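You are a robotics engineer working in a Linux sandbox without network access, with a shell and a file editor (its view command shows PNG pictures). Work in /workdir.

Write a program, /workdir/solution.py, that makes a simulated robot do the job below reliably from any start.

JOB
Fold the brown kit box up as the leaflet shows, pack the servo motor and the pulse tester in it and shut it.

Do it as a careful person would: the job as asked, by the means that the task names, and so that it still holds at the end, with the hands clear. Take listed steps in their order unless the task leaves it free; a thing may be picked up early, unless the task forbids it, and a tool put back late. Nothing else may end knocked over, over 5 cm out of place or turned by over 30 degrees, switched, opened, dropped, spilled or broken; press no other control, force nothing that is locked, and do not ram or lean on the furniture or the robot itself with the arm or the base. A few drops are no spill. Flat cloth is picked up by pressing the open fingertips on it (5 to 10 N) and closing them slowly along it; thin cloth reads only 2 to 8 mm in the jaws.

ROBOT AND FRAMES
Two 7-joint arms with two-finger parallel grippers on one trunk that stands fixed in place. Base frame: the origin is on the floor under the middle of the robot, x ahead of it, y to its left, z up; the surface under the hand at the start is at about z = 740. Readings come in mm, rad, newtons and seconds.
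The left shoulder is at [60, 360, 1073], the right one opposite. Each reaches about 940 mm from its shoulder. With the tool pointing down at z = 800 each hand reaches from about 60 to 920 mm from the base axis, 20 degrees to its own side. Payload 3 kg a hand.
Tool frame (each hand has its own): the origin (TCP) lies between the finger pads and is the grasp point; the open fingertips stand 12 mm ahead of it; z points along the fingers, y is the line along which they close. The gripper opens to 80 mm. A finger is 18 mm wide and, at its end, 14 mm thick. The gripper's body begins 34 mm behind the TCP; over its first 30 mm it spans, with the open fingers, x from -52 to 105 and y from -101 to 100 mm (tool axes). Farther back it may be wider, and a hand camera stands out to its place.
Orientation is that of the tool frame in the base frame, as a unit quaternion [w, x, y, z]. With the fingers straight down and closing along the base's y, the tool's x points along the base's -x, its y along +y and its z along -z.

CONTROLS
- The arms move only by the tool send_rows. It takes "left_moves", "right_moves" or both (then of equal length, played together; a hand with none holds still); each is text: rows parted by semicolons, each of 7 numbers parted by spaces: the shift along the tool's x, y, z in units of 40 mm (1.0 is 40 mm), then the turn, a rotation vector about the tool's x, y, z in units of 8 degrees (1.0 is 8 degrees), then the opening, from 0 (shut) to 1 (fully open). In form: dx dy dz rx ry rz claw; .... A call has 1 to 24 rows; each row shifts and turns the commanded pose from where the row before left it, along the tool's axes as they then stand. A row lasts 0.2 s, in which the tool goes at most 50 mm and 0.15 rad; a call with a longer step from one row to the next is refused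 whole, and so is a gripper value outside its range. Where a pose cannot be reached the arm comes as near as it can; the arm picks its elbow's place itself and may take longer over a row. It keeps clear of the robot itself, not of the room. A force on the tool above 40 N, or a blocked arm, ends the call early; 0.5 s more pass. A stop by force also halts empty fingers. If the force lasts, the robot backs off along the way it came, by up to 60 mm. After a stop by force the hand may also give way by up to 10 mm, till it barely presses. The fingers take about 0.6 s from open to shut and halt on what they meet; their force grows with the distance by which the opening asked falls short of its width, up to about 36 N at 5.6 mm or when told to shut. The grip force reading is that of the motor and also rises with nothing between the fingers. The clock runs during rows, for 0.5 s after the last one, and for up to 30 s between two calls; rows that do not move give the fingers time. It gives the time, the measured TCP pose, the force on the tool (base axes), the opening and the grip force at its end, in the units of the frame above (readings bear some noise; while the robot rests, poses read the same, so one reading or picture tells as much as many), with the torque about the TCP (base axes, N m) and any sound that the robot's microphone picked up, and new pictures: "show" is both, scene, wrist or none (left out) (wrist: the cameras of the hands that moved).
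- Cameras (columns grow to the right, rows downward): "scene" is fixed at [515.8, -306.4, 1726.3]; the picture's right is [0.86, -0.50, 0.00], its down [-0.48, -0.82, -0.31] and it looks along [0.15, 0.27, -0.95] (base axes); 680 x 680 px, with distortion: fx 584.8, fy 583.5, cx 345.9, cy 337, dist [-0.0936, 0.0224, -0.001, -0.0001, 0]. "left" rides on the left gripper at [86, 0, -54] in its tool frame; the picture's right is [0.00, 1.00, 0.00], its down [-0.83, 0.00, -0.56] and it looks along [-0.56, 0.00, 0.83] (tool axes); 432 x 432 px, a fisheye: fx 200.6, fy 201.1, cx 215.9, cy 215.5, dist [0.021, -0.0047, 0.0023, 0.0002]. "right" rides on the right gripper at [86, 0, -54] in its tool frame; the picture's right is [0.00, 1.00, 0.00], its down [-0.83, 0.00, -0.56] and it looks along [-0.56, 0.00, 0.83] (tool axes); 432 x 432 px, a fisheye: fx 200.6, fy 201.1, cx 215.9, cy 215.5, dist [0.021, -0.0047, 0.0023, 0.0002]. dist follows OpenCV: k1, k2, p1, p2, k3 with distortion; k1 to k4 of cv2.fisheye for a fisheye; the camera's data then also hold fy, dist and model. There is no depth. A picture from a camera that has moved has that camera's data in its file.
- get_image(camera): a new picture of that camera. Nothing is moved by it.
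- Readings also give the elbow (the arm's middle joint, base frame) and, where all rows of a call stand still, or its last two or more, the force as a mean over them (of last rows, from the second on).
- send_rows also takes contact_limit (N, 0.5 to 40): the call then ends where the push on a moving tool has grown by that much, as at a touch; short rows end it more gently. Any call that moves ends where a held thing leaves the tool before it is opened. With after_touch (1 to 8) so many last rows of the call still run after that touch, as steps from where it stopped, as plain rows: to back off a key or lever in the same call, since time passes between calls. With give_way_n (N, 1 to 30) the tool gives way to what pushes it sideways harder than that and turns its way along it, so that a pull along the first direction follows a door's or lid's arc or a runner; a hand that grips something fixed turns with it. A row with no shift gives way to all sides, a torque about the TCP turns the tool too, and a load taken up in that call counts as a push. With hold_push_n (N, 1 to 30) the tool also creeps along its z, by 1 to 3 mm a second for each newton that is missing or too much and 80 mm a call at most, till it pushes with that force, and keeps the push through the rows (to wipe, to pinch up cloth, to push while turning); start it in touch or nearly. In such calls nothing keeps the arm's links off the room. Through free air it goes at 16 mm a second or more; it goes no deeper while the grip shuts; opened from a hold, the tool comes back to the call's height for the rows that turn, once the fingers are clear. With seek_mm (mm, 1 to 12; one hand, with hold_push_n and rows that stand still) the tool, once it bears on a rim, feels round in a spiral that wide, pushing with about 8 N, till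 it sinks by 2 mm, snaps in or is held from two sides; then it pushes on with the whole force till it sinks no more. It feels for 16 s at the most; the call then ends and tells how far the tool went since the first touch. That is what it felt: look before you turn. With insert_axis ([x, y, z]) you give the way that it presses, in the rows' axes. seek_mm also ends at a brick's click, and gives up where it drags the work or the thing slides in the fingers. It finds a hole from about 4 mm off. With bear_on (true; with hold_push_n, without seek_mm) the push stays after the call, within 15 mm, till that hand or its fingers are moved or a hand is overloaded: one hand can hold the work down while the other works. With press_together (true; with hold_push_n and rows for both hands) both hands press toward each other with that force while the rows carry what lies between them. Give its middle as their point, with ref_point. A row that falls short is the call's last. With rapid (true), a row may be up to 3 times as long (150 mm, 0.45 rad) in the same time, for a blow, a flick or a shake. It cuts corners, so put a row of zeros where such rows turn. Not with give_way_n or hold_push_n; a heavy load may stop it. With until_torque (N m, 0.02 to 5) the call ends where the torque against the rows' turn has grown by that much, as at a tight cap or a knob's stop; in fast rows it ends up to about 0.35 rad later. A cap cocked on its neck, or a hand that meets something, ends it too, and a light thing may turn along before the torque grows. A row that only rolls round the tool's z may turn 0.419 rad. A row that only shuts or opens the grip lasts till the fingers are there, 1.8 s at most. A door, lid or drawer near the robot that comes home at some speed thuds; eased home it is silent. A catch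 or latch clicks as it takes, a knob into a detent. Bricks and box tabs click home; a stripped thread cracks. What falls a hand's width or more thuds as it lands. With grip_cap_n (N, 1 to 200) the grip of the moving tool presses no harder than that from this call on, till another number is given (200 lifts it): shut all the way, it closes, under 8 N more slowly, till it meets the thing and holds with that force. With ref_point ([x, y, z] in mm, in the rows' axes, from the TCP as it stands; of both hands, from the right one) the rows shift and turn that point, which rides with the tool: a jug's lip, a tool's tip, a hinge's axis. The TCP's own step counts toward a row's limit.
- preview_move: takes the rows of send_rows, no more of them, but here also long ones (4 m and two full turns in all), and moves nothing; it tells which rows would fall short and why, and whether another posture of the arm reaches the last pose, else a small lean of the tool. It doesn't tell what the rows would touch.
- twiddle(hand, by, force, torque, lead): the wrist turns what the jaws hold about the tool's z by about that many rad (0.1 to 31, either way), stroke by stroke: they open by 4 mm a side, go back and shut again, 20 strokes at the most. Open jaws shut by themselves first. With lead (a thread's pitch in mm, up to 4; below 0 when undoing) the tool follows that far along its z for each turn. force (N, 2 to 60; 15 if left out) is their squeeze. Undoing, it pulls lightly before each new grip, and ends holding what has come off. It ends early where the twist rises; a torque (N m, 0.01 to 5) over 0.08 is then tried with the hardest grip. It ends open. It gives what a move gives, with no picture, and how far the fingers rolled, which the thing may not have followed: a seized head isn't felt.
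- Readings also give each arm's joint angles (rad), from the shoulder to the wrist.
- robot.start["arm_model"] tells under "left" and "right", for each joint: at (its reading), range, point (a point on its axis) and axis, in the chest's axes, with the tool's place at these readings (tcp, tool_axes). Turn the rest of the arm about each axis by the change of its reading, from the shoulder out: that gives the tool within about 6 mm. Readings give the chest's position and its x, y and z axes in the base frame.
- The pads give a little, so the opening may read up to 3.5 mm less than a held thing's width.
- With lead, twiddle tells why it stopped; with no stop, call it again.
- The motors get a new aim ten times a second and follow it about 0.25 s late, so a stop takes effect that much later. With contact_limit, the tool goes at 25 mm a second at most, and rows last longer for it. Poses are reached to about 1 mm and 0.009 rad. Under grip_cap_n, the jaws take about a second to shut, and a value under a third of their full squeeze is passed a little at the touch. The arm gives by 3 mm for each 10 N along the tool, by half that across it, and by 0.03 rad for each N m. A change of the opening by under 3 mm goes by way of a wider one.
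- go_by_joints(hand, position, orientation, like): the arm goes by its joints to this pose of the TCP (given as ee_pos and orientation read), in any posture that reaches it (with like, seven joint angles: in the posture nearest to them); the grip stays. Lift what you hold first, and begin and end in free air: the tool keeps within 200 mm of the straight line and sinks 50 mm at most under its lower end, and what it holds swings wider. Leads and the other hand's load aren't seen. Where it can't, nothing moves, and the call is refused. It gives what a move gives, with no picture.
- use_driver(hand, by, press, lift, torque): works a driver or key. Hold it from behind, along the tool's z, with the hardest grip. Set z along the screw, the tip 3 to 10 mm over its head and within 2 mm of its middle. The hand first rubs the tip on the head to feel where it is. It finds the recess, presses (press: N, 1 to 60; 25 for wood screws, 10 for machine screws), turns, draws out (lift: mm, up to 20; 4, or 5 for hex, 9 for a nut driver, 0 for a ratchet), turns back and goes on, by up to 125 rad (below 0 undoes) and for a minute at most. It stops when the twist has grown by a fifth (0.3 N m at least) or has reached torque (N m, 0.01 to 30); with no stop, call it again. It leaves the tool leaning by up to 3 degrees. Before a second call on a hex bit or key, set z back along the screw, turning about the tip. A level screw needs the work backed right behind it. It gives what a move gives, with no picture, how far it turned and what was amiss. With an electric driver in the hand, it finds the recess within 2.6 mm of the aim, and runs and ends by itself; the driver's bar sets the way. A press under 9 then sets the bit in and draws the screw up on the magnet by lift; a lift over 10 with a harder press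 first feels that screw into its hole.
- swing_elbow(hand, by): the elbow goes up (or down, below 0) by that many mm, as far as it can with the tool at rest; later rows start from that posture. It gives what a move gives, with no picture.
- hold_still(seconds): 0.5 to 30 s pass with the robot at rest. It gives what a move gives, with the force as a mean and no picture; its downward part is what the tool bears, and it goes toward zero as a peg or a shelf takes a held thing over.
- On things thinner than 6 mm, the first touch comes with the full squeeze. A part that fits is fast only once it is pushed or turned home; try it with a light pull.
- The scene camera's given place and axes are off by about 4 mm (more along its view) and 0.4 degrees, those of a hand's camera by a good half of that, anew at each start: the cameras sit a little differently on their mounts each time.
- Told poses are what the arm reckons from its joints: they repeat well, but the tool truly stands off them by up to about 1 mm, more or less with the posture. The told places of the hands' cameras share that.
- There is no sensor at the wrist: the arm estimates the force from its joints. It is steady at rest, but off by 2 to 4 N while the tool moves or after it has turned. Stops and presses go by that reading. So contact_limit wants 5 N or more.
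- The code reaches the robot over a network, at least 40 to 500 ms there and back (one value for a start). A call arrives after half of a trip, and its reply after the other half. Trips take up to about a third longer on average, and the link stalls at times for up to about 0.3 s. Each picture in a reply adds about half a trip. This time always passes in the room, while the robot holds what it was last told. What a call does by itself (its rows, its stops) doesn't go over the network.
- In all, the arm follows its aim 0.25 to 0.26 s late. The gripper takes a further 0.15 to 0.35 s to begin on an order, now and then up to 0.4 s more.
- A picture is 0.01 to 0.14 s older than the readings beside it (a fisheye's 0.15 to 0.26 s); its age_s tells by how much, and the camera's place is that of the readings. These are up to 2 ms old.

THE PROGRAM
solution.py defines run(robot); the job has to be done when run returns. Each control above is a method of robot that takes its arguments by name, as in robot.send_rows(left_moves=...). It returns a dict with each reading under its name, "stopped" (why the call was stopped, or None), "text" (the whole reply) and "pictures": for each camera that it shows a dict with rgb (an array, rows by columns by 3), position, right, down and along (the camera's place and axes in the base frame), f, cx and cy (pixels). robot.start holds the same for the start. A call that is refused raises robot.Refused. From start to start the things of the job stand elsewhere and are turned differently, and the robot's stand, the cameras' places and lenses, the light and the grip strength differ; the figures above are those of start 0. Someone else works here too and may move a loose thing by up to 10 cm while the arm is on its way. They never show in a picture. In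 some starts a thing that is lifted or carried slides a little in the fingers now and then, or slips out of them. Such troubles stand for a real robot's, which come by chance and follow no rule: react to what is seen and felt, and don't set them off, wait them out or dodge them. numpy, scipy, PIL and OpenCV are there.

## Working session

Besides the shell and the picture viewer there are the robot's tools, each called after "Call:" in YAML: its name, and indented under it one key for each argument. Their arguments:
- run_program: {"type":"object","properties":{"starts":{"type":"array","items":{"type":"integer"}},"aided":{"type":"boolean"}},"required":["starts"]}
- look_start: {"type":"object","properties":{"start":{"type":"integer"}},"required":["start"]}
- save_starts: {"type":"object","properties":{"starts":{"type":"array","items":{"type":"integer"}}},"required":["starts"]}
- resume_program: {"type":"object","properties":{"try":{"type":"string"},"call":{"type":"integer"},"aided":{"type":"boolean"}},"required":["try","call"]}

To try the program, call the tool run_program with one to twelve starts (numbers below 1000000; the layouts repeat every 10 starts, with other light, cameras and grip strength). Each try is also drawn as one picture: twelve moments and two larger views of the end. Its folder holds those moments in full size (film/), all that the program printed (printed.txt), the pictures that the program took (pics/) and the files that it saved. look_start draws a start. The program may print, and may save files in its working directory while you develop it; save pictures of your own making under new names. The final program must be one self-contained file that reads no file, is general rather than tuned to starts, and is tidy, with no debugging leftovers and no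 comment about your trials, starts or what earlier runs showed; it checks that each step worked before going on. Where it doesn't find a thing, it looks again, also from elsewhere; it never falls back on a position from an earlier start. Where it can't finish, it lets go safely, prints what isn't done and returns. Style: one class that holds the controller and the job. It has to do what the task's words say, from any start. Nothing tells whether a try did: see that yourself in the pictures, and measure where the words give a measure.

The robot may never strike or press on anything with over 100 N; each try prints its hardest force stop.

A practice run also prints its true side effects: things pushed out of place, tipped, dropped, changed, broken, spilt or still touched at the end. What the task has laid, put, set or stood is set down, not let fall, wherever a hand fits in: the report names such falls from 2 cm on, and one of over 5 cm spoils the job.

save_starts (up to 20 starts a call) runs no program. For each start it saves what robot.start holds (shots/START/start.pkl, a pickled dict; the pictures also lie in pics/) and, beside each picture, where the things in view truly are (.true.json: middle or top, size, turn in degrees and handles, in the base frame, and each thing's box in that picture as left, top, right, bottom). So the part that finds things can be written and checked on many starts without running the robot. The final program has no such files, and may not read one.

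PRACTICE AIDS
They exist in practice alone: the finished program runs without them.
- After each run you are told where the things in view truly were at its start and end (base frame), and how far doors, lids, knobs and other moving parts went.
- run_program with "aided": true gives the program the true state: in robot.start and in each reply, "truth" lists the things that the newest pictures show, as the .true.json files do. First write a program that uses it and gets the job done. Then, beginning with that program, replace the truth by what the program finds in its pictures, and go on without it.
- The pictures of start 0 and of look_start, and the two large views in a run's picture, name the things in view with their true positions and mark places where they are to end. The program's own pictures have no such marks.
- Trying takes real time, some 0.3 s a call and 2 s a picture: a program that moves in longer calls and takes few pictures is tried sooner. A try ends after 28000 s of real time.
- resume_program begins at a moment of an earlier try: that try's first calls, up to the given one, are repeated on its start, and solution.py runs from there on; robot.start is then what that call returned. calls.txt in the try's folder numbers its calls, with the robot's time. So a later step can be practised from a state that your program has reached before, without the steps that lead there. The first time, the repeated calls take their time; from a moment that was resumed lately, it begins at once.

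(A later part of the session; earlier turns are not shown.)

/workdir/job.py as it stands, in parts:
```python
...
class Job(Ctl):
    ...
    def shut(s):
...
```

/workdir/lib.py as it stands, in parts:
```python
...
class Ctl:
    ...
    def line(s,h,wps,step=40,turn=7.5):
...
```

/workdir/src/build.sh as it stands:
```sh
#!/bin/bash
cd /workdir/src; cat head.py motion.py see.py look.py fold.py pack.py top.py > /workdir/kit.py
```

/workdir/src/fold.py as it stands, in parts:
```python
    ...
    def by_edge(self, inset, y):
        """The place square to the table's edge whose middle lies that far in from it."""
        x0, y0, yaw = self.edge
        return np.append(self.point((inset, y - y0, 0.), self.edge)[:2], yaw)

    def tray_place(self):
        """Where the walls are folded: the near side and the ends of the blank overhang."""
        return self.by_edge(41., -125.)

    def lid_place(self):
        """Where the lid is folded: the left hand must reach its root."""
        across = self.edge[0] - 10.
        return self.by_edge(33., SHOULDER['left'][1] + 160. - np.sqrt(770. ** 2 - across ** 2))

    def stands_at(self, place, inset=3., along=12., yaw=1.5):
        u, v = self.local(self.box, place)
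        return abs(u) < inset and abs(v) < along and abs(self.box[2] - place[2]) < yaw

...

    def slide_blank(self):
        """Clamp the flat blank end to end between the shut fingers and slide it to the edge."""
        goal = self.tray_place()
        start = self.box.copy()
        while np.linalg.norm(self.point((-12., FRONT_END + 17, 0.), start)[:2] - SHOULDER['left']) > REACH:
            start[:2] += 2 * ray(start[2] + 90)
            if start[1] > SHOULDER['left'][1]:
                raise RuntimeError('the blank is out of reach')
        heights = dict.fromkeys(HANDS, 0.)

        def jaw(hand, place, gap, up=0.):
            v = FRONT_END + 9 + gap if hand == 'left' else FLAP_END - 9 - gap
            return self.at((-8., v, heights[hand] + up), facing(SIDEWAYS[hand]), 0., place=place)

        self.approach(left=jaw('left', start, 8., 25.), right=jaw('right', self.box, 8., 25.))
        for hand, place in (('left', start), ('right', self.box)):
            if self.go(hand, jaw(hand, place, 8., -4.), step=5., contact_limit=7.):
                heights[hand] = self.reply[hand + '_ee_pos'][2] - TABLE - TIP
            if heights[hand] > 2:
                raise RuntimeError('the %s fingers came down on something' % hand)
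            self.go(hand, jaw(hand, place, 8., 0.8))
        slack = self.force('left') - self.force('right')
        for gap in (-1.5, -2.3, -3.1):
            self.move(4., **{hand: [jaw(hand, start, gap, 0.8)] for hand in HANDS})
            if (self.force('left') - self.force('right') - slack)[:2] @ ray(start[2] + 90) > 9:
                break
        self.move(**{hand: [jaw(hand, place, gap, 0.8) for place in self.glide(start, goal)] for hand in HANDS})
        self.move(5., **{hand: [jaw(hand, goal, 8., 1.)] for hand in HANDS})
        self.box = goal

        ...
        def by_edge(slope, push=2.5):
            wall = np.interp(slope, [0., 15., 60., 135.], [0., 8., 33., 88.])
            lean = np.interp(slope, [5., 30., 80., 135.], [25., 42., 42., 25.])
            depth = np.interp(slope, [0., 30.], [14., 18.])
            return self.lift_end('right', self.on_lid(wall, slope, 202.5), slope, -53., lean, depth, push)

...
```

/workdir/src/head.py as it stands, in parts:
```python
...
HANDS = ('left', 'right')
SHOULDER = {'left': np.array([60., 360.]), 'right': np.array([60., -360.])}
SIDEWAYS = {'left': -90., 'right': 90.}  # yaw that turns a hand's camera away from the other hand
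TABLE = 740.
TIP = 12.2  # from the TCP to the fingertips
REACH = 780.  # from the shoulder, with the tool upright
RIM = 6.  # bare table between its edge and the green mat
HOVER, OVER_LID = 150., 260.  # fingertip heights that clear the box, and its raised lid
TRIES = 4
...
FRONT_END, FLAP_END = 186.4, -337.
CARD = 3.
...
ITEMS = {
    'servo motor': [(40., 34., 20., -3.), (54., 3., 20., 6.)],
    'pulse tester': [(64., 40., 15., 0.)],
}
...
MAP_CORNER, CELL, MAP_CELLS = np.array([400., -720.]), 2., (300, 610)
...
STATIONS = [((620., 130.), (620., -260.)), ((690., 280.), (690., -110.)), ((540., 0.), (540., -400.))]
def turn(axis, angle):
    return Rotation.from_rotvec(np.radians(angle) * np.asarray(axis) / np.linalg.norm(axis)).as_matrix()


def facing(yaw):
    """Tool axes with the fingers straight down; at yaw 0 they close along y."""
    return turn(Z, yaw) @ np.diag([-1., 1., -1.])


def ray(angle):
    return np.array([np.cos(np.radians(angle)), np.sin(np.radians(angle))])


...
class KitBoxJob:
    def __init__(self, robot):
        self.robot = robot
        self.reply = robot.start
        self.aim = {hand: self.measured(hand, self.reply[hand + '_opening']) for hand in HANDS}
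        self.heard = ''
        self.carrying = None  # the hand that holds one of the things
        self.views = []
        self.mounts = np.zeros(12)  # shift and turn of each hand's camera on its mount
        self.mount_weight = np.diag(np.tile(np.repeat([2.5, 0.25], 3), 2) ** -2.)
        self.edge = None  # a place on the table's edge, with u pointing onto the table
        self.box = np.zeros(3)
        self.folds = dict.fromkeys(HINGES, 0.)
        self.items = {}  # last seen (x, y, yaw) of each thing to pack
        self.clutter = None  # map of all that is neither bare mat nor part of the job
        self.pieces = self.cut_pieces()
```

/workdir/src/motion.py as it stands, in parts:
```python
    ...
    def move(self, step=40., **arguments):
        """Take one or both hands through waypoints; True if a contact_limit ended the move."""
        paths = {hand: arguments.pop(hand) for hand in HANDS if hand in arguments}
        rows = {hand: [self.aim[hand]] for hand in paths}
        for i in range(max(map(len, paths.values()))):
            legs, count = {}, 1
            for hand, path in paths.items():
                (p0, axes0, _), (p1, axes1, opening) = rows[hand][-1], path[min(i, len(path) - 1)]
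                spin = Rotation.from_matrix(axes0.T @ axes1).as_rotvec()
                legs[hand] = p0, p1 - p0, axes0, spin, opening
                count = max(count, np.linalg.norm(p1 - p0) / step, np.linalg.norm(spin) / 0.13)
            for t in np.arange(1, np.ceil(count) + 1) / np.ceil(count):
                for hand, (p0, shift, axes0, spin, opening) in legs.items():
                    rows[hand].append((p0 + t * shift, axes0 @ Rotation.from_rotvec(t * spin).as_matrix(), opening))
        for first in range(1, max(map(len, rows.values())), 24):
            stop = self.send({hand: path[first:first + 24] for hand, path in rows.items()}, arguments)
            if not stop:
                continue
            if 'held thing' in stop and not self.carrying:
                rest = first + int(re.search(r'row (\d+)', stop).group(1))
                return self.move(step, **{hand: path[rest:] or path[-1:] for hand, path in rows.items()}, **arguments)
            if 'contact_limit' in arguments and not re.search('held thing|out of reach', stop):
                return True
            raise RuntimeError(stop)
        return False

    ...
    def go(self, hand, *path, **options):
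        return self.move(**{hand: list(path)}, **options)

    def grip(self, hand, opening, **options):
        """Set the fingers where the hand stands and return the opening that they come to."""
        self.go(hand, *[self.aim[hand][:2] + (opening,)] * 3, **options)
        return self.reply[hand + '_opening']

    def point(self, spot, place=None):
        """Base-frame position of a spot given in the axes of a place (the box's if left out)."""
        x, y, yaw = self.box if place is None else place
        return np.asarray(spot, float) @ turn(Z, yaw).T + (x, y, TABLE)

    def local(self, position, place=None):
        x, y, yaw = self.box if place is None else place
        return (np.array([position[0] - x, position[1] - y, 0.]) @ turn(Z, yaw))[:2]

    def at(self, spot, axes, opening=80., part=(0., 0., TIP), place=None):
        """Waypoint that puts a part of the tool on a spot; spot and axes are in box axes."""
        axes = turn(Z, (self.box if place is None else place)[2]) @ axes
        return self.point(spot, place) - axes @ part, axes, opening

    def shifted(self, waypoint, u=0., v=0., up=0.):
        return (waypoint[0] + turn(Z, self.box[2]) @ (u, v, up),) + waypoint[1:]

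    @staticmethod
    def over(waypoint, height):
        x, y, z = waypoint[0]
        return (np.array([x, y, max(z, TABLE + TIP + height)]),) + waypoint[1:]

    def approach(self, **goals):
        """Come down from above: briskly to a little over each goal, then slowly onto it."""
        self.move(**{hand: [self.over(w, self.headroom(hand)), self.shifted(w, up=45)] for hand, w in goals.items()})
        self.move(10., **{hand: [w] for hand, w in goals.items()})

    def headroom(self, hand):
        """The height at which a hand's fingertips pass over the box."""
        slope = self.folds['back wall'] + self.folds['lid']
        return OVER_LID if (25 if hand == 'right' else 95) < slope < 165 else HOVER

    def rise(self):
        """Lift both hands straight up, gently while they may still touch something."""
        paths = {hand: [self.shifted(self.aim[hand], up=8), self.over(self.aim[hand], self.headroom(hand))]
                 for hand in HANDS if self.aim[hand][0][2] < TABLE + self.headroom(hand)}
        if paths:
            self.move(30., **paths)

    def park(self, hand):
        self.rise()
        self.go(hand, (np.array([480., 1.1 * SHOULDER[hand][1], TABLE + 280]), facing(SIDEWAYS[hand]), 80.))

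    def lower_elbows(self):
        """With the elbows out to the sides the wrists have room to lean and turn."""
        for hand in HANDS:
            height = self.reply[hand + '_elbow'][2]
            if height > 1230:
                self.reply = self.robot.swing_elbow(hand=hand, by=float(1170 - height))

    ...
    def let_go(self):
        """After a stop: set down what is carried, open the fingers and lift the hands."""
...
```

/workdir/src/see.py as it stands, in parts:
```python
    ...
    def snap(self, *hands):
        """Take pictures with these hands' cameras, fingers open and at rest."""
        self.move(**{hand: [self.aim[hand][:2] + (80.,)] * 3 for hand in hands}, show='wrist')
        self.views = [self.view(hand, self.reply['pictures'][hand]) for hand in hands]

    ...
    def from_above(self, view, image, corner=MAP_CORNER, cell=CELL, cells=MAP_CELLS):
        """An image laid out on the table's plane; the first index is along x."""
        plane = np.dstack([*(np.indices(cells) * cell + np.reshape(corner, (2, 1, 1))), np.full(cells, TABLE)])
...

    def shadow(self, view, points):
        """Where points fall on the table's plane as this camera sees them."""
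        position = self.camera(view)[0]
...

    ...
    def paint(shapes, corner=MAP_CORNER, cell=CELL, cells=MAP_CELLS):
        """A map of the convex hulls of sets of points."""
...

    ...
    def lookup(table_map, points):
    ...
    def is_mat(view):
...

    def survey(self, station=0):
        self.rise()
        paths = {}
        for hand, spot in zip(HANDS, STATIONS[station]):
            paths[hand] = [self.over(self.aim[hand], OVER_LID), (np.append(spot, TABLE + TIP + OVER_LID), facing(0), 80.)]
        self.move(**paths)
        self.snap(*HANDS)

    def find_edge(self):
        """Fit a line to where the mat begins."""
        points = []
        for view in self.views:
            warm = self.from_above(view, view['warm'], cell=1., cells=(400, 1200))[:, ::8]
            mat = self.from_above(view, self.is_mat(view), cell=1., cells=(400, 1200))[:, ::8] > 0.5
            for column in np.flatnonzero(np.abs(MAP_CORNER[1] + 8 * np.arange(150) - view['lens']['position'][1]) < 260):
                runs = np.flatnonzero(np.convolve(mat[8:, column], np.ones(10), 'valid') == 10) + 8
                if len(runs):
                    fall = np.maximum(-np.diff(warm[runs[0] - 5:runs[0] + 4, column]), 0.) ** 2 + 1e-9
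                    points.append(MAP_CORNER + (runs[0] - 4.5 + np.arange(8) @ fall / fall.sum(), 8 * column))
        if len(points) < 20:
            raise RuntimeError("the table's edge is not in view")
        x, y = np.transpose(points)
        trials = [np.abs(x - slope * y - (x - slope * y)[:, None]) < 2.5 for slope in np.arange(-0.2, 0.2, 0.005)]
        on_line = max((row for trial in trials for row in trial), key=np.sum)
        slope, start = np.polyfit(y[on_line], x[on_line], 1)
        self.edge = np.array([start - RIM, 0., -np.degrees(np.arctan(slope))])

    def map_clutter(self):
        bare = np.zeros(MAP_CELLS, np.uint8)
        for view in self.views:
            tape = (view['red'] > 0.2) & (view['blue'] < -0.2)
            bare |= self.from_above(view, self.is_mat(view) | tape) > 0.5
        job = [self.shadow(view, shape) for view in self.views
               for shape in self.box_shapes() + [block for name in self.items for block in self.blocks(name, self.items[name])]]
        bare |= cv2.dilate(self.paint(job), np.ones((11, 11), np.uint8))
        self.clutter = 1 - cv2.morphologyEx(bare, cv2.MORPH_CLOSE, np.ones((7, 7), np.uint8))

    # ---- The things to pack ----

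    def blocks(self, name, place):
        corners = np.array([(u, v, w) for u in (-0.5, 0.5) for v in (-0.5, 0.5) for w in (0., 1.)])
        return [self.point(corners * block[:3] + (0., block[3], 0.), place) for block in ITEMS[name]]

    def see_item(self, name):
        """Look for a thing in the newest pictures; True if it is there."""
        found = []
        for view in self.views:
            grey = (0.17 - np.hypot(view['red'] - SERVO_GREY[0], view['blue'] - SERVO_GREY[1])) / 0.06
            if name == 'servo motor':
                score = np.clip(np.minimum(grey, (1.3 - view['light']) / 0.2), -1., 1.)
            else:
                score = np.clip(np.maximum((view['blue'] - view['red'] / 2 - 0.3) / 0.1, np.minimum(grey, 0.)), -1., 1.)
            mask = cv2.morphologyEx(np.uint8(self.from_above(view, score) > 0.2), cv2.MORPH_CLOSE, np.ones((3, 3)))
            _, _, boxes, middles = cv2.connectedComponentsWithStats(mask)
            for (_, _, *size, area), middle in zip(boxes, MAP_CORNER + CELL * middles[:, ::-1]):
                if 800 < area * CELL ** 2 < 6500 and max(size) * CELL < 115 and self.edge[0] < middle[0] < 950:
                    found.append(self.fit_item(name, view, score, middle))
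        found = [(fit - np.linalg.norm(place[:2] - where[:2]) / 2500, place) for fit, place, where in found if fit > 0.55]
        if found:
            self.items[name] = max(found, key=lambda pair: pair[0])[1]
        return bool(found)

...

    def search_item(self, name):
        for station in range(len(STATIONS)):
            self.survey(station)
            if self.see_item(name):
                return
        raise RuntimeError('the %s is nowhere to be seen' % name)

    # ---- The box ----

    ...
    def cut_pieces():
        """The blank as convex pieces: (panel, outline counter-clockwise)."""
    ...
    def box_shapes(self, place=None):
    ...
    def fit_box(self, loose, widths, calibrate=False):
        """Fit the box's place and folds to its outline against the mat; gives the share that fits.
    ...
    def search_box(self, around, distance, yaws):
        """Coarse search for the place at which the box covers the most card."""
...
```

```bash
cd /workdir; cat solution.py; echo -----; cat tv1.py; echo ----; cat sheet.py; echo ---; cat mont.py; ls runs; ls shots/0 shots/0/pics; cat shots/0/pics/000_scene.true.json | head -c 5000
```

```text
import sys
sys.path.insert(0,'/workdir')
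from job import *
def run(robot):
    quiet()
    c=Job(robot); c.restore(31); c.frame()
    c.raise_flat()
    c.flatten()
    c.both(c.park('left',30),c.park('right',30),show='both'); c.ang()
-----
import json,glob,pickle,time,sys,numpy as np,cv2
from kit import *
np.set_printoptions(precision=1,suppress=True,linewidth=200)
def truth(s): return {t['name']:t for f in glob.glob(f'shots/{s}/pics/*.true.json') for t in json.load(open(f))['things']}
class R: pass
tiles=[]
for s in range(20):
    r=R(); r.start=pickle.load(open(f'shots/{s}/start.pkl','rb')); T=truth(s); j=KitBoxJob(r); t0=time.time()
    j.views=[j.view(h,r.start['pictures'][h]) for h in HANDS]
    j.find_edge(); j.search_box((700,-110,0),220,30); c=j.box.copy()
    sh=j.fit_box((),(8,4,3,3),True); j.find_edge()
    b=T['brown kit box']; o=np.array(b['centre'][:2]+[b['yaw']%360-180])
    out=f'{s} edge {j.edge} coarse {c-o} fit {j.box-o} {sh:.2f}'
    for n in ITEMS:
        if j.see_item(n) and n in T:
            d=j.items[n]-(T[n]['centre'][:2]+[T[n]['yaw']]); d[2]=(d[2]+180)%360-180; out+=f' {n[:5]} {d}'
        else: out+=f' {n[:5]} -- {n in T}'
    print(out,'%.1fs'%(time.time()-t0),j.mounts[:3],j.mounts[6:9])
    j.map_clutter()
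    if s<10:
        v=j.views[0]; a=(r.start['pictures']['left']['rgb']*(0.4+0.6*v['valid'][...,None])).astype(np.uint8)[...,::-1]
        tiles.append(np.vstack([cv2.resize(a,(330,330)),cv2.resize(cv2.cvtColor(j.clutter*255,cv2.COLOR_GRAY2BGR),(330,165))]))
cv2.imwrite('v/s.png',np.vstack([np.hstack(tiles[:5]),np.hstack(tiles[5:])]))
----
import sys, cv2, numpy as np, glob, os
# sheet.py run cols size pattern...
run=sorted(glob.glob(f'/workdir/runs/{int(sys.argv[1]):03d}_*'))[0]; cols=int(sys.argv[2]); size=int(sys.argv[3])
fs=[]
for p in sys.argv[4:]: fs+=sorted(glob.glob(f'{run}/{p}.png' if '/' in p else f'{run}/pics/{p}.png'))
ims=[]
for f in fs:
    im=cv2.imread(f); im=cv2.resize(im,(size,size),interpolation=cv2.INTER_AREA if size<im.shape[0] else cv2.INTER_CUBIC)
    cv2.putText(im,os.path.basename(f)[:-4],(3,16),0,0.55,(0,255,255),1); ims.append(im)
while len(ims)%cols: ims.append(np.zeros_like(ims[0]))
cv2.imwrite('/workdir/v/s.png',np.vstack([np.hstack(ims[i:i+cols]) for i in range(0,len(ims),cols)]))
---
import sys,cv2,numpy as np,glob
fs=sys.argv[3:]; cols=int(sys.argv[1]); size=int(sys.argv[2])
ims=[cv2.resize(cv2.imread(f),(size,size),interpolation=cv2.INTER_AREA) for f in fs]
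while len(ims)%cols: ims.append(np.zeros_like(ims[0]))
cv2.imwrite('/workdir/v/s.png',np.vstack([np.hstack(ims[i:i+cols]) for i in range(0,len(ims),cols)]))
002_start0
003_start0
004_start0
005_start0
006_start0
007_start0
008_start0
009_start0
010_start0
011_start0
012_start0
013_start0
014_start0
015_start0
016_start0
017_start0
018_start0
019_start0
020_start0
021_start0
022_start0
023_start0
024_start0
025_start0
026_start0
027_start0
028_start0
029_start0
030_start0
031_start0
032_start0
shots/0:
pics
start.pkl

shots/0/pics:
000_left.json
000_left.png
000_left.true.json
000_right.json
000_right.png
000_right.true.json
000_scene.json
000_scene.png
000_scene.true.json
{"time_s": 0.0, "things": [{"name": "brown kit box", "centre": [680.0, -113.0, 741.0], "size": [163.0, 173.0, 3.0], "yaw": 177.0, "tilt": 0, "foot_top_z": [740.0, 743.0], "box": [309, 317, 440, 431]}, {"name": "servo motor", "centre": [675.0, 140.0, 750.0], "size": [54.0, 42.0, 20.0], "yaw": 103.0, "tilt": 0, "foot_top_z": [740.0, 760.0], "box": [287, 249, 316, 278]}, {"name": "brown kit box inside", "top": [680.0, -115.0, 743.0], "size": [136.0, 136.0], "yaw": 177.0}, {"name": "pulse tester", "centre": [881.0, 118.0, 750.0], "size": [64.0, 40.0, 21.0], "yaw": -160.0, "tilt": 0, "foot_top_z": [740.0, 761.0], "box": [383, 205, 420, 243]}, {"name": "brown kit box right back ear", "centre": [569.0, -218.0, 741.0], "handles": [[573.0, -239.0, 741.0]], "moves": "turns", "axis": [-1.0, 0.04, 0.0], "pivot": [570.0, -191.0, 741.0], "now": 0.0, "shut_open": [90.0, 0.0]}, {"name": "brown kit box right lid wing", "centre": [574.0, -328.0, 741.0], "handles": [[561.0, -338.0, 741.0]], "moves": "turns", "axis": [0.04, 1.0, 0.0], "pivot": [593.0, -326.0, 741.0], "now": 0.0, "shut_open": [90.0, 0.0]}, {"name": "brown kit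 box lid", "centre": [670.0, -329.0, 741.0], "moves": "turns", "axis": [-1.0, 0.04, 0.0], "pivot": [674.0, -247.0, 741.0], "now": 0.0, "shut_open": [90.0, 0.0], "box": [402, 426, 504, 562]}, {"name": "brown kit box back wall", "centre": [675.0, -224.0, 741.0], "moves": "turns", "axis": [-1.0, 0.04, 0.0], "pivot": [676.0, -199.0, 741.0], "now": -0.0, "shut_open": [90.0, 0.0], "box": [382, 401, 455, 454]}, {"name": "brown kit box right side", "centre": [574.0, -108.0, 741.0], "moves": "turns", "axis": [0.04, 1.0, 0.0], "pivot": [598.0, -109.0, 741.0], "now": 0.0, "shut_open": [90.0, 0.0], "box": [286, 360, 345, 427]}, {"name": "brown kit box lid flap", "centre": [666.0, -430.0, 741.0], "handles": [[665.0, -442.0, 741.0]], "moves": "turns", "axis": [-1.0, 0.04, 0.0], "pivot": [666.0, -410.0, 741.0], "now": 0.0, "shut_open": [90.0, 0.0], "box": [424, 515, 508, 579]}, {"name": "brown kit box left lid wing", "centre": [765.0, -336.0, 741.0], "handles": [[778.0, -348.0, 741.0]], "moves": "turns", "axis": [-0.04, -1.0, 0.0], "pivot": [747.0, -332.0, 741.0], "now": 0.0, "shut_open": [90.0, 0.0], "box": [454, 428, 517, 511]}, {"name": "brown kit box left back ear", "centre": [780.0, -228.0, 741.0], "handles": [[770.0, -248.0, 741.0]], "moves": "turns", "axis": [-1.0, 0.04, 0.0], "pivot": [782.0, -201.0, 741.0], "now": 0.0, "shut_open": [90.0, 0.0], "box": [441, 387, 474, 427]}, {"name": "clogged carbon filter", "centre": [660.0, 310.0, 754.0], "size": [120.0, 120.0, 29.0], "yaw": -99.0, "tilt": 0, "foot_top_z": [740.0, 769.0], "box": [212, 165, 292, 238]}, {"name": "brown kit box right front ear", "centre": [579.0, 4.0, 741.0], "handles": [[584.0, 27.0, 741.0]], "moves": "turns", "axis": [1.0, -0.04, 0.0], "pivot": [577.0, -25.0, 741.0], "now": -0.0, "shut_open": [90.0, 0.0], "box":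 [276, 332, 309, 372]}, {"name": "brown kit box left side", "centre": [785.0, -118.0, 741.0], "moves": "turns", "axis": [-0.04, -1.0, 0.0], "pivot": [761.0, -116.0, 741.0], "now": 0.0, "shut_open": [90.0, 0.0], "box": [392, 307, 463, 399]}, {"name": "brown kit box front wall", "centre": [685.0, -2.0, 741.0], "moves": "turns", "axis": [1.0, -0.04, 0.0], "pivot": [683.0, -26.0, 741.0], "now": -0.0, "shut_open": [90.0, 0.0], "box": [296, 295, 390, 358]}]}
```

View /workdir/start0/pics/000_scene.png

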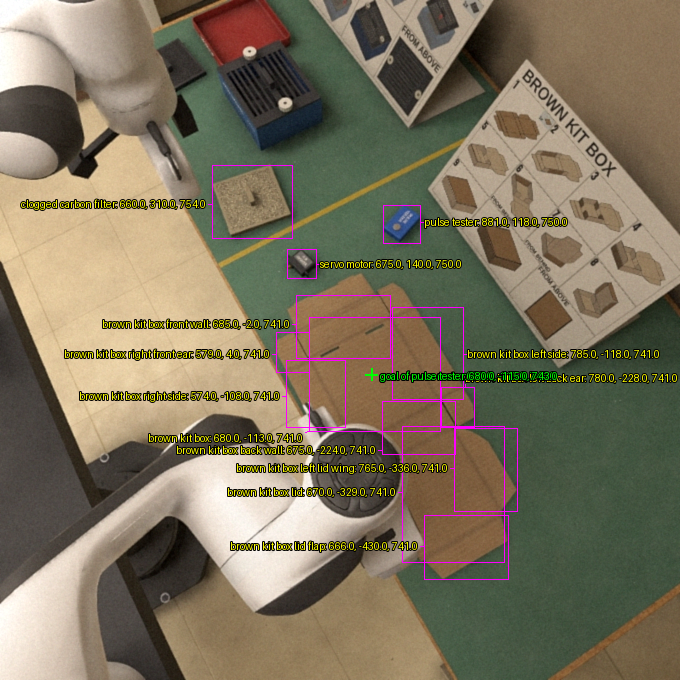

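```bash
cd /workdir/src
python3 - <<'EOF'
import re
p='motion.py'; s=open(p).read()
s=s.replace('''    def approach(self, **goals):''','''    @staticmethod
    def nearer(hand, waypoint):
        """The waypoint, drawn toward the shoulder if it lies out of reach."""
        outward = waypoint[0][:2] - SHOULDER[hand]
        return (waypoint[0] - np.append(outward, 0.) * max(0., 1 - REACH / np.linalg.norm(outward)),) + waypoint[1:]

    def fly(self, **goals):
        """Go over everything to each goal; a wide turn goes by way of the middle of the wrist's range."""
        self.rise()
        paths = {}
        for hand, goal in goals.items():
            start, end = self.aim[hand], self.over(goal, self.headroom(hand))
            wide = np.trace(start[1].T @ end[1]) < 0.6
            middle = ((start[0] + end[0]) / 2, facing(SIDEWAYS[hand]), goal[2]) if wide else start
            paths[hand] = [middle, end, goal]
        self.move(**paths)

    def approach(self, **goals):''')
s=s.replace('''        self.rise()
        self.go(hand, (np.array([480., 1.1 * SHOULDER[hand][1], TABLE + 280]), facing(SIDEWAYS[hand]), 80.))
''','''        spot = np.array([480., 1.1 * SHOULDER[hand][1], TABLE + TIP + OVER_LID])
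        if np.linalg.norm(self.aim[hand][0] - spot) > 20:
            self.fly(**{hand: (spot, facing(SIDEWAYS[hand]), 80.)})
''')
s=s.replace('''            legs, count = {}, 1
''','''            legs, count = {}, 1
''')
open(p,'w').write(s)

p='see.py'; s=open(p).read()
a=s.index('    def survey(self'); b=s.index('    def find_edge')
s=s[:a]+s[b:]
a=s.index('    def search_item(self'); b=s.index('    # ---- The box ----')
s=s[:a]+s[b:]
a=s.index('    def map_clutter(self'); b=s.index('    # ---- The things to pack')
s=s[:a]+'''    def map_clutter(self):
        """Strike from the clutter what shows as bare mat, tape or a part of the job."""
        bare = np.zeros(MAP_CELLS, np.uint8)
        for view in self.views:
            tape = (view['red'] > 0.2) & (view['blue'] < -0.2)
            bare |= self.from_above(view, self.is_mat(view) | tape) > 0.5
        job = [self.shadow(view, shape) for view in self.views for shape in self.box_shapes() + self.item_shapes()]
        bare |= cv2.dilate(self.paint(job), np.ones((11, 11), np.uint8))
        self.clutter &= 1 - cv2.morphologyEx(bare, cv2.MORPH_CLOSE, np.ones((7, 7), np.uint8))

    @staticmethod
    def room(occupied):
        """Map of the distance to the nearest occupied cell."""
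        return CELL * cv2.distanceTransform(1 - occupied, cv2.DIST_L2, 5)

'''+s[b:]
s=s.replace('''    def see_item(self, name):''','''    def item_shapes(self, but=None):
        return [block for name, place in self.items.items() if name != but for block in self.blocks(name, place)]

    def see_item(self, name):''')
open(p,'w').write(s)

p='head.py'; s=open(p).read()
s=s.replace("self.clutter = None  # map of all that is neither bare mat nor part of the job","self.clutter = np.ones(MAP_CELLS, np.uint8)  # map of all that is in the way, or not yet seen")
s=s.replace("        self.pieces = self.cut_pieces()\n","        self.pieces = self.cut_pieces()\n        self.to_do = ['fold the box', *['pack the ' + name for name in ITEMS], 'shut the box']\n")
s=s.replace("RIM = 6.","DEPTH = 298.  # of the part of the table where an upright hand has room\nRIM = 6.")
open(p,'w').write(s)
EOF
cat > look.py <<'EOF'
    # ---- Looking ----

    def survey(self, station):
        self.fly(**{hand: (np.append(spot, TABLE + TIP + OVER_LID), facing(0), 80.) for hand, spot in zip(HANDS, station)})
        self.snap(*HANDS)

    def find_blank(self):
        for station in STATIONS:
            self.survey(station)
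            self.find_edge()
            self.search_box(self.by_edge(170., -110.), 220., 35.)
            if self.fit_box((), (8., 4., 3., 3.), calibrate=True) > 0.5:
                self.find_edge()
                return
        raise RuntimeError('the blank is nowhere to be seen')

    def find_items(self, *names):
        """Survey the table, from other stations too if need be, till these things are seen."""
        for station in STATIONS:
            self.survey(station)
            names = [name for name in names if not self.see_item(name)]
            self.map_clutter()
            if not names:
                return
        raise RuntimeError('the %s is nowhere to be seen' % names[0])

    def hover(self, front, back, height):
        """Take pictures from over two spots on the box's middle line."""
        self.fly(**{hand: self.nearer(hand, self.at((10., v, height or self.headroom(hand)), facing(SIDEWAYS[hand])))
                    for hand, v in zip(HANDS, (front, back))})
        self.lower_elbows()
        self.snap(*HANDS)

    def look(self, *changed):
        """See where the box stands and how far these panels are folded."""
        self.hover(75., -300. if self.folds['inner wall'] > 70 else -205., None)
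        self.read_box(changed)

    def read_box(self, changed):
        pass

EOF
cat > pack.py <<'EOF'

    # ---- Packing ----

    def hand_for(self, name):
        left, right = (np.linalg.norm(self.items[name][:2] - SHOULDER[hand]) for hand in HANDS)
        return 'left' if left < max(REACH, right + 30) else 'right'

    def reaches(self, hand, spots, margin=0.):
        """Whether the upright hand can work at these spots on the table."""
        depth = (spots - self.edge[:2]) @ ray(self.edge[2])
        return (np.linalg.norm(spots - SHOULDER[hand], axis=-1) < REACH - margin) & (depth < DEPTH - margin)

    def grasp_for(self, hand, name):
        """Yaw and opening for a grasp across a thing, or along it if the fingers have no room."""
        walls = [shape for shape in self.box_shapes() if shape[:, 2].max() > TABLE + 8]
        room = self.room(self.paint(walls + self.item_shapes(but=name)) | self.clutter)
        x, y, yaw = self.items[name]
        easiest, grasps = 0.8 * SIDEWAYS[hand], []
        for quarter, opening in ((0., 66.), (90., 80.)):
            angle = easiest + (yaw + quarter - easiest + 90) % 180 - 90
            fingers = (x, y) + np.outer((-1, 1), ray(angle + 90)) * (opening / 2 + 7)
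            grasps.append((min(self.lookup(room, fingers).min(), 13.), angle, opening))
        return max(grasps, key=lambda grasp: grasp[0])[1:]

    def look_closely(self, hand, name):
        """Look at a thing from just over it; True if it still lies where it was last seen."""
        before = self.items[name]
        self.park(HANDS[hand == 'left'])
        axes = facing(self.grasp_for(hand, name)[0])
        self.fly(**{hand: self.nearer(hand, self.at((0., 0., 105.), axes, part=(-35., 0., TIP), place=(*before[:2], 0.)))})
        self.snap(hand)
        if not self.see_item(name):
            self.find_items(name)
            return False
        return np.linalg.norm(self.items[name][:2] - before[:2]) < 25

    def take_hold(self, hand, name, waypoint, newtons):
        self.go(hand, self.shifted(waypoint, up=28))
        if self.go(hand, waypoint, step=5., contact_limit=8.):
            raise RuntimeError('the fingers came down on something')
        if self.grip(hand, 0., grip_cap_n=newtons) < 12:
            raise RuntimeError('the %s is not between the fingers' % name)
        self.carrying = hand

    def release(self, hand):
        self.carrying = None
        self.grip(hand, min(80., self.reply[hand + '_opening'] + 16), grip_cap_n=200.)

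    def draw_near(self, hand, name):
        """Reach for a far thing with leaning fingers and drag it toward the shoulder."""
        spot = self.items[name][:2]
        distance = np.linalg.norm(spot - SHOULDER[hand])
        bearing = np.degrees(np.arctan2(*(spot - SHOULDER[hand])[::-1]))
        corners = np.vstack(self.blocks(name, self.items[name]))[:, :2]
        heading = min(np.linspace(max(bearing - 25, -40.), bearing + 25, 11), key=lambda a: np.ptp(corners @ ray(a + 90)))
        axes = turn(Z, heading) @ turn(Y, -27) @ facing(180)
        grasp = spot - max(distance - 860, 2.) * ray(heading)

        def fingers(back, height, opening):
            return self.at((*grasp - back * ray(bearing), height), axes, opening, place=np.zeros(3))

        self.fly(**{hand: fingers(60., 100., 80.)})
        self.take_hold(hand, name, fingers(0., 11., 80.), 12.)
        back = max(distance - REACH + 22, 30.)
        self.go(hand, fingers(back, 12., 0.), step=20.)
        self.release(hand)
        self.grip(hand, 80.)
        self.items[name][:2] -= back * ray(bearing)

    def pick_up(self, name):
        """Take hold of a thing, drawing it nearer first if need be; gives the hand that has it."""
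        for _ in range(2 * TRIES):
            hand = self.hand_for(name)
            if not self.look_closely(hand, name):
                continue
            if not self.reaches(hand, self.items[name][:2]):
                self.draw_near(hand, name)
                continue
            yaw, opening = self.grasp_for(hand, name)
            grasp = self.at((0., 0., 7.), facing(yaw), opening, place=(*self.items[name][:2], 0.))
            self.go(hand, self.over(grasp, 105.))
            self.take_hold(hand, name, grasp, 20.)
            return hand
        raise RuntimeError('the %s cannot be reached' % name)

    def set_down(self, hand, goal):
        """Carry a thing low, rising only where it has to pass a wall, and set it down."""
        start = self.aim[hand]
        walls = [shape for shape in self.box_shapes() if shape[:, 2].max() > TABLE + 20]
        room = self.room(self.paint(walls))
        spin = Rotation.from_matrix(start[1].T @ goal[1]).as_rotvec()
        path = []
        for t in np.linspace(0., 1., int(np.linalg.norm(goal[0] - start[0]) / 30) + 2):
            position = start[0] + t * (goal[0] - start[0])
            axes = start[1] @ Rotation.from_rotvec(min(1.6 * t, 1.) * spin).as_matrix()
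            path.append(self.over((position, axes, 0.), np.interp(self.lookup(room, position), [85., 130.], [72., 40.])))
        self.go(hand, *path, self.shifted(goal, up=24), step=32.)
        self.go(hand, goal, step=5., contact_limit=7.)
        self.release(hand)

    def way(self, goal):
        """Shapes that the box and the hands pass over till the box is finished."""
        def strip(place, u, v_from, v_to):
            return self.point([(a, b, 0.) for a in (-u, u) for b in (v_from, v_to)], place)

        tray, lid = self.tray_place(), self.lid_place()
        shapes = [np.vstack(pair) for pair in zip(self.box_shapes(), self.box_shapes(goal))]
        shapes += [strip(lid, 90., FLAP_END, 112.), strip(lid, 200., -318., -198.)]
        if self.folds['front wall'] < 20:
            fingers = [strip(place, 25., FLAP_END - 28, FRONT_END + 28) for place in (self.box, goal)]
            shapes += [np.vstack(fingers), strip(tray, 215., -118., 2.), strip(tray, 120., -198., 198.)]
        return shapes

    def is_aside(self, name, goal):
        return self.is_packed(name) or self.lookup(self.room(self.paint(self.way(goal))), self.items[name]) > 42

    def free_spot(self, hand, name, goal):
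        spots = MAP_CORNER + CELL * np.dstack(np.indices(MAP_CELLS))
        room = self.room(self.paint(self.way(goal) + self.item_shapes(but=name)) | self.clutter)
        merit = np.minimum(room, 58.) - np.linalg.norm(spots - self.items[name][:2], axis=2) / 30
        merit[~self.reaches(hand, spots, 12.) | (room < 44)] = -np.inf
        if not np.isfinite(merit.max()):
            raise RuntimeError('there is no room for the ' + name)
        return spots.reshape(-1, 2)[merit.argmax()]

    def set_aside(self, name, goal):
        hand = self.pick_up(name)
        position, axes, _ = self.aim[hand]
        self.set_down(hand, (np.append(self.free_spot(hand, name, goal), position[2] - 1), axes, 0.))

    def is_packed(self, name):
        """Whether a thing lies in the box, clear of where the wings and the flap come down."""
        corners = np.array([self.local(corner) for block in self.blocks(name, self.items[name]) for corner in block])
        return self.folds['inner wall'] > 70 and np.abs(corners[:, 0]).max() < 71 and -82 < corners[:, 1].min() and corners[:, 1].max() < 70

    def pack(self, name):
        taken = [self.local(self.items[other]) for other in ITEMS if other != name and self.is_packed(other)]
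        spots = [np.array([u, v]) for u in (0., -28., 28.) for v in (30., -36.)]
        spot = max(spots, key=lambda spot: min([62.] + [np.linalg.norm(spot - other) for other in taken]))
        hand = self.pick_up(name)
        self.set_down(hand, self.at((*spot, CARD + 6), facing(SIDEWAYS[hand]), 0.))

    def look_for(self, name):
        self.look()
        if not self.see_item(name):
            self.find_items(name)

EOF
cat > top.py <<'EOF'
    # ---- The job ----

    def achieve(self, task, done, action, check):
        """Do an action and check on it, till its result is seen."""
        for _ in range(TRIES):
            if done():
                return
            try:
                action()
            except (RuntimeError, self.robot.Refused) as trouble:
                print('While trying to %s: %s' % (task, trouble))
                self.let_go()
            check()
        if not done():
            raise RuntimeError('could not ' + task)

    def nearest_first(self):
        return sorted(ITEMS, key=lambda name: np.linalg.norm(self.items[name][:2] - SHOULDER['left']))

    def shift_box(self, goal):
        """Clear the way and move the box, unless a last look finds that it has been moved."""
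        for name in self.nearest_first():
            self.achieve('set the %s aside' % name, partial(self.is_aside, name, goal),
                         partial(self.set_aside, name, goal), partial(self.find_items, name))
        before = self.box.copy()
        if self.folds['front wall'] < 20:
            self.hover(FRONT_END + 17, FLAP_END - 17, 70.)
            self.read_box(())
            mover = self.slide_blank
        else:
            self.look()
            mover = self.drag_tray
        if self.stands_at(before, 15., 15., 4.):
            mover(goal)

    def bring(self, goal):
        self.find_items(*ITEMS)
        self.achieve('bring the box to the edge', partial(self.stands_at, goal), partial(self.shift_box, goal), self.look)

    def fold(self, action, place, limits, *also):
        """Fold till these panels rest within their limits, with the box at that place if one is given."""
        def attempt():
            if place is not None and not self.stands_at(place, 5., 25., 3.):
                self.bring(place)
            action()

        self.achieve('fold the ' + ' and the '.join(limits),
                     lambda: all(low <= self.folds[name] <= high for name, (low, high) in limits.items()),
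                     attempt, partial(self.look, *limits, *also))

    def fold_box(self):
        tray, lid = self.tray_place(), self.lid_place()
        for side in ('far', 'near'):
            self.fold(partial(self.fold_side, side), tray, {side + ' side': (68., 110.)})
        for end, least in (('back', 82.), ('front', 72.)):
            self.fold(partial(self.fold_ears, end, least), tray,
                      {'%s %s ear' % (side, end): (least, 130.) for side in ('far', 'near')})
        self.fold(self.raise_front, tray, {'front wall': (35., 100.)}, 'wall top', 'inner wall')
        self.fold(self.lock_front, None, {'front wall': (80., 100.), 'wall top': (55., 120.), 'inner wall': (75., 125.)})
        self.fold(self.raise_back, lid, {'back wall': (25., 100.)}, 'lid')
        self.fold(self.lay_lid_down, lid, {'back wall': (-5., 8.), 'lid': (-8., 12.)})
        for side in ('far', 'near'):
            self.fold(partial(self.fold_wing, side), lid, {side + ' wing': (88., 130.)})
        self.fold(self.fold_flap, lid, {'flap': (38., 100.)})
        self.fold(self.raise_back, lid, {'back wall': (25., 100.)}, 'lid')

    def work(self):
        self.find_blank()
        self.fold_box()
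        self.to_do.remove('fold the box')
        self.find_items(*ITEMS)
        for name in self.nearest_first():
            self.achieve('pack the ' + name, partial(self.is_packed, name), partial(self.pack, name),
                         partial(self.look_for, name))
            self.to_do.remove('pack the ' + name)
        self.fold(self.shut_lid, None, {'back wall': (78., 100.), 'lid': (84., 105.)}, 'flap')
        self.to_do.remove('shut the box')
        goal = self.by_edge(108., self.box[1])
        self.achieve('push the box onto the table', partial(self.stands_at, goal, 20., 60., 20.),
                     partial(self.push_onto_table, goal), self.look)

    def run(self):
        try:
            self.work()
            print('The box is folded, packed and shut.')
        except (RuntimeError, self.robot.Refused) as trouble:
            print('Stopped: %s. Still to do: %s.' % (trouble, ', '.join(self.to_do) or 'push the box onto the table'))
            self.let_go()


def run(robot):
    KitBoxJob(robot).run()
EOF
python3 - <<'EOF'
p='fold.py'; s=open(p).read()
s=s.replace('''    def slide_blank(self):
        """Clamp the flat blank end to end between the shut fingers and slide it to the edge."""
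        goal = self.tray_place()
''','''    def slide_blank(self, goal):
        """Clamp the flat blank end to end between the shut fingers and slide it."""
''')
s=s.replace('''        self.approach(left=jaw('left', start, 8., 25.), right=jaw('right', self.box, 8., 25.))
''','''        for up in (70., 25.):
            self.move(25., left=[jaw('left', start, 8., up)], right=[jaw('right', self.box, 8., up)])
''')
open(p,'w').write(s)
EOF
./build.sh; cd ..; cat > tv2.py <<'EOF'
import json,glob,pickle,time,sys,numpy as np,cv2
from kit import *
np.set_printoptions(precision=0,suppress=True,linewidth=200)
def truth(s): return {t['name']:t for f in glob.glob(f'shots/{s}/pics/*.true.json') for t in json.load(open(f))['things']}
class R: pass
tiles=[]
for s in range(10):
    r=R(); r.start=pickle.load(open(f'shots/{s}/start.pkl','rb')); T=truth(s); j=KitBoxJob(r)
    j.views=[j.view(h,r.start['pictures'][h]) for h in HANDS]
    j.find_edge(); b=T['brown kit box']; j.box=np.array(b['centre'][:2]+[b['yaw']%360-180])
    for n in ITEMS: j.items[n]=np.array(T[n]['centre'][:2]+[T[n]['yaw']])
    j.map_clutter(); g=j.tray_place(); out=f'{s}'
    img=np.dstack([j.clutter*120,j.paint(j.way(g))*100,j.paint(j.item_shapes())*255]).astype(np.uint8)
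    for n in j.nearest_first():
        h=j.hand_for(n); out+=f' | {n} {j.items[n]} {h} reach {j.reaches(h,j.items[n][:2])} grasp {np.array(j.grasp_for(h,n))}'
        if not j.is_aside(n,g):
            j.items[n][:2]=j.free_spot(h,n,g); out+=f' -> {j.items[n][:2]}'
    img[j.paint(j.item_shapes())>0,1]=255
    print(out); tiles.append(img[::-1,::-1])
cv2.imwrite('v/s.png',np.vstack([np.hstack(tiles[i:i+2]) for i in range(0,10,2)]))
EOF
python3 tv2.py
```

```text
0 | servo motor [675. 140. 103.] left reach True grasp [-77.  66.] -> [674. 160.] | pulse tester [ 881.  118. -160.] left reach False grasp [-160.   66.]
1 | servo motor [632. 201. 151.] left reach True grasp [-29.  66.] | pulse tester [740. 195. -61.] left reach True grasp [-61.  66.] -> [740. 214.]
2 | pulse tester [853.  10. 151.] left reach False grasp [-29.  66.] | servo motor [893. -98.  45.] right reach False grasp [45. 66.]
3 | servo motor [756. 218. -95.] left reach True grasp [-95.  66.] -> [758. 238.] | pulse tester [ 882.  136. -103.] left reach False grasp [-103.   66.]
4 | servo motor [620.  98. -50.] left reach True grasp [-50.  66.] -> [648. 130.] | pulse tester [769.   0. -99.] left reach False grasp [-99.  66.] -> [764.  54.]
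5 | pulse tester [ 710.  130. -145.] left reach True grasp [-145.   66.] -> [722. 178.] | servo motor [801. 134.  85.] left reach True grasp [-95.  66.]
6 | pulse tester [651. 122.  85.] left reach True grasp [-95.  66.] | servo motor [603.   4. -48.] left reach True grasp [-48.  66.] -> [730. 124.]
7 | servo motor [734. 214. 170.] left reach True grasp [-10.  66.] -> [746. 256.] | pulse tester [828. 304. 115.] left reach True grasp [-65.  66.]
8 | pulse tester [815. 200. -75.] left reach True grasp [-75.  66.] | servo motor [846. 310. 101.] left reach False grasp [-79.  66.]
9 | servo motor [ 676.   27. -173.] left reach True grasp [ 7. 66.] -> [676. 130.] | pulse tester [802.  64. 172.] left reach False grasp [-8. 66.]
```

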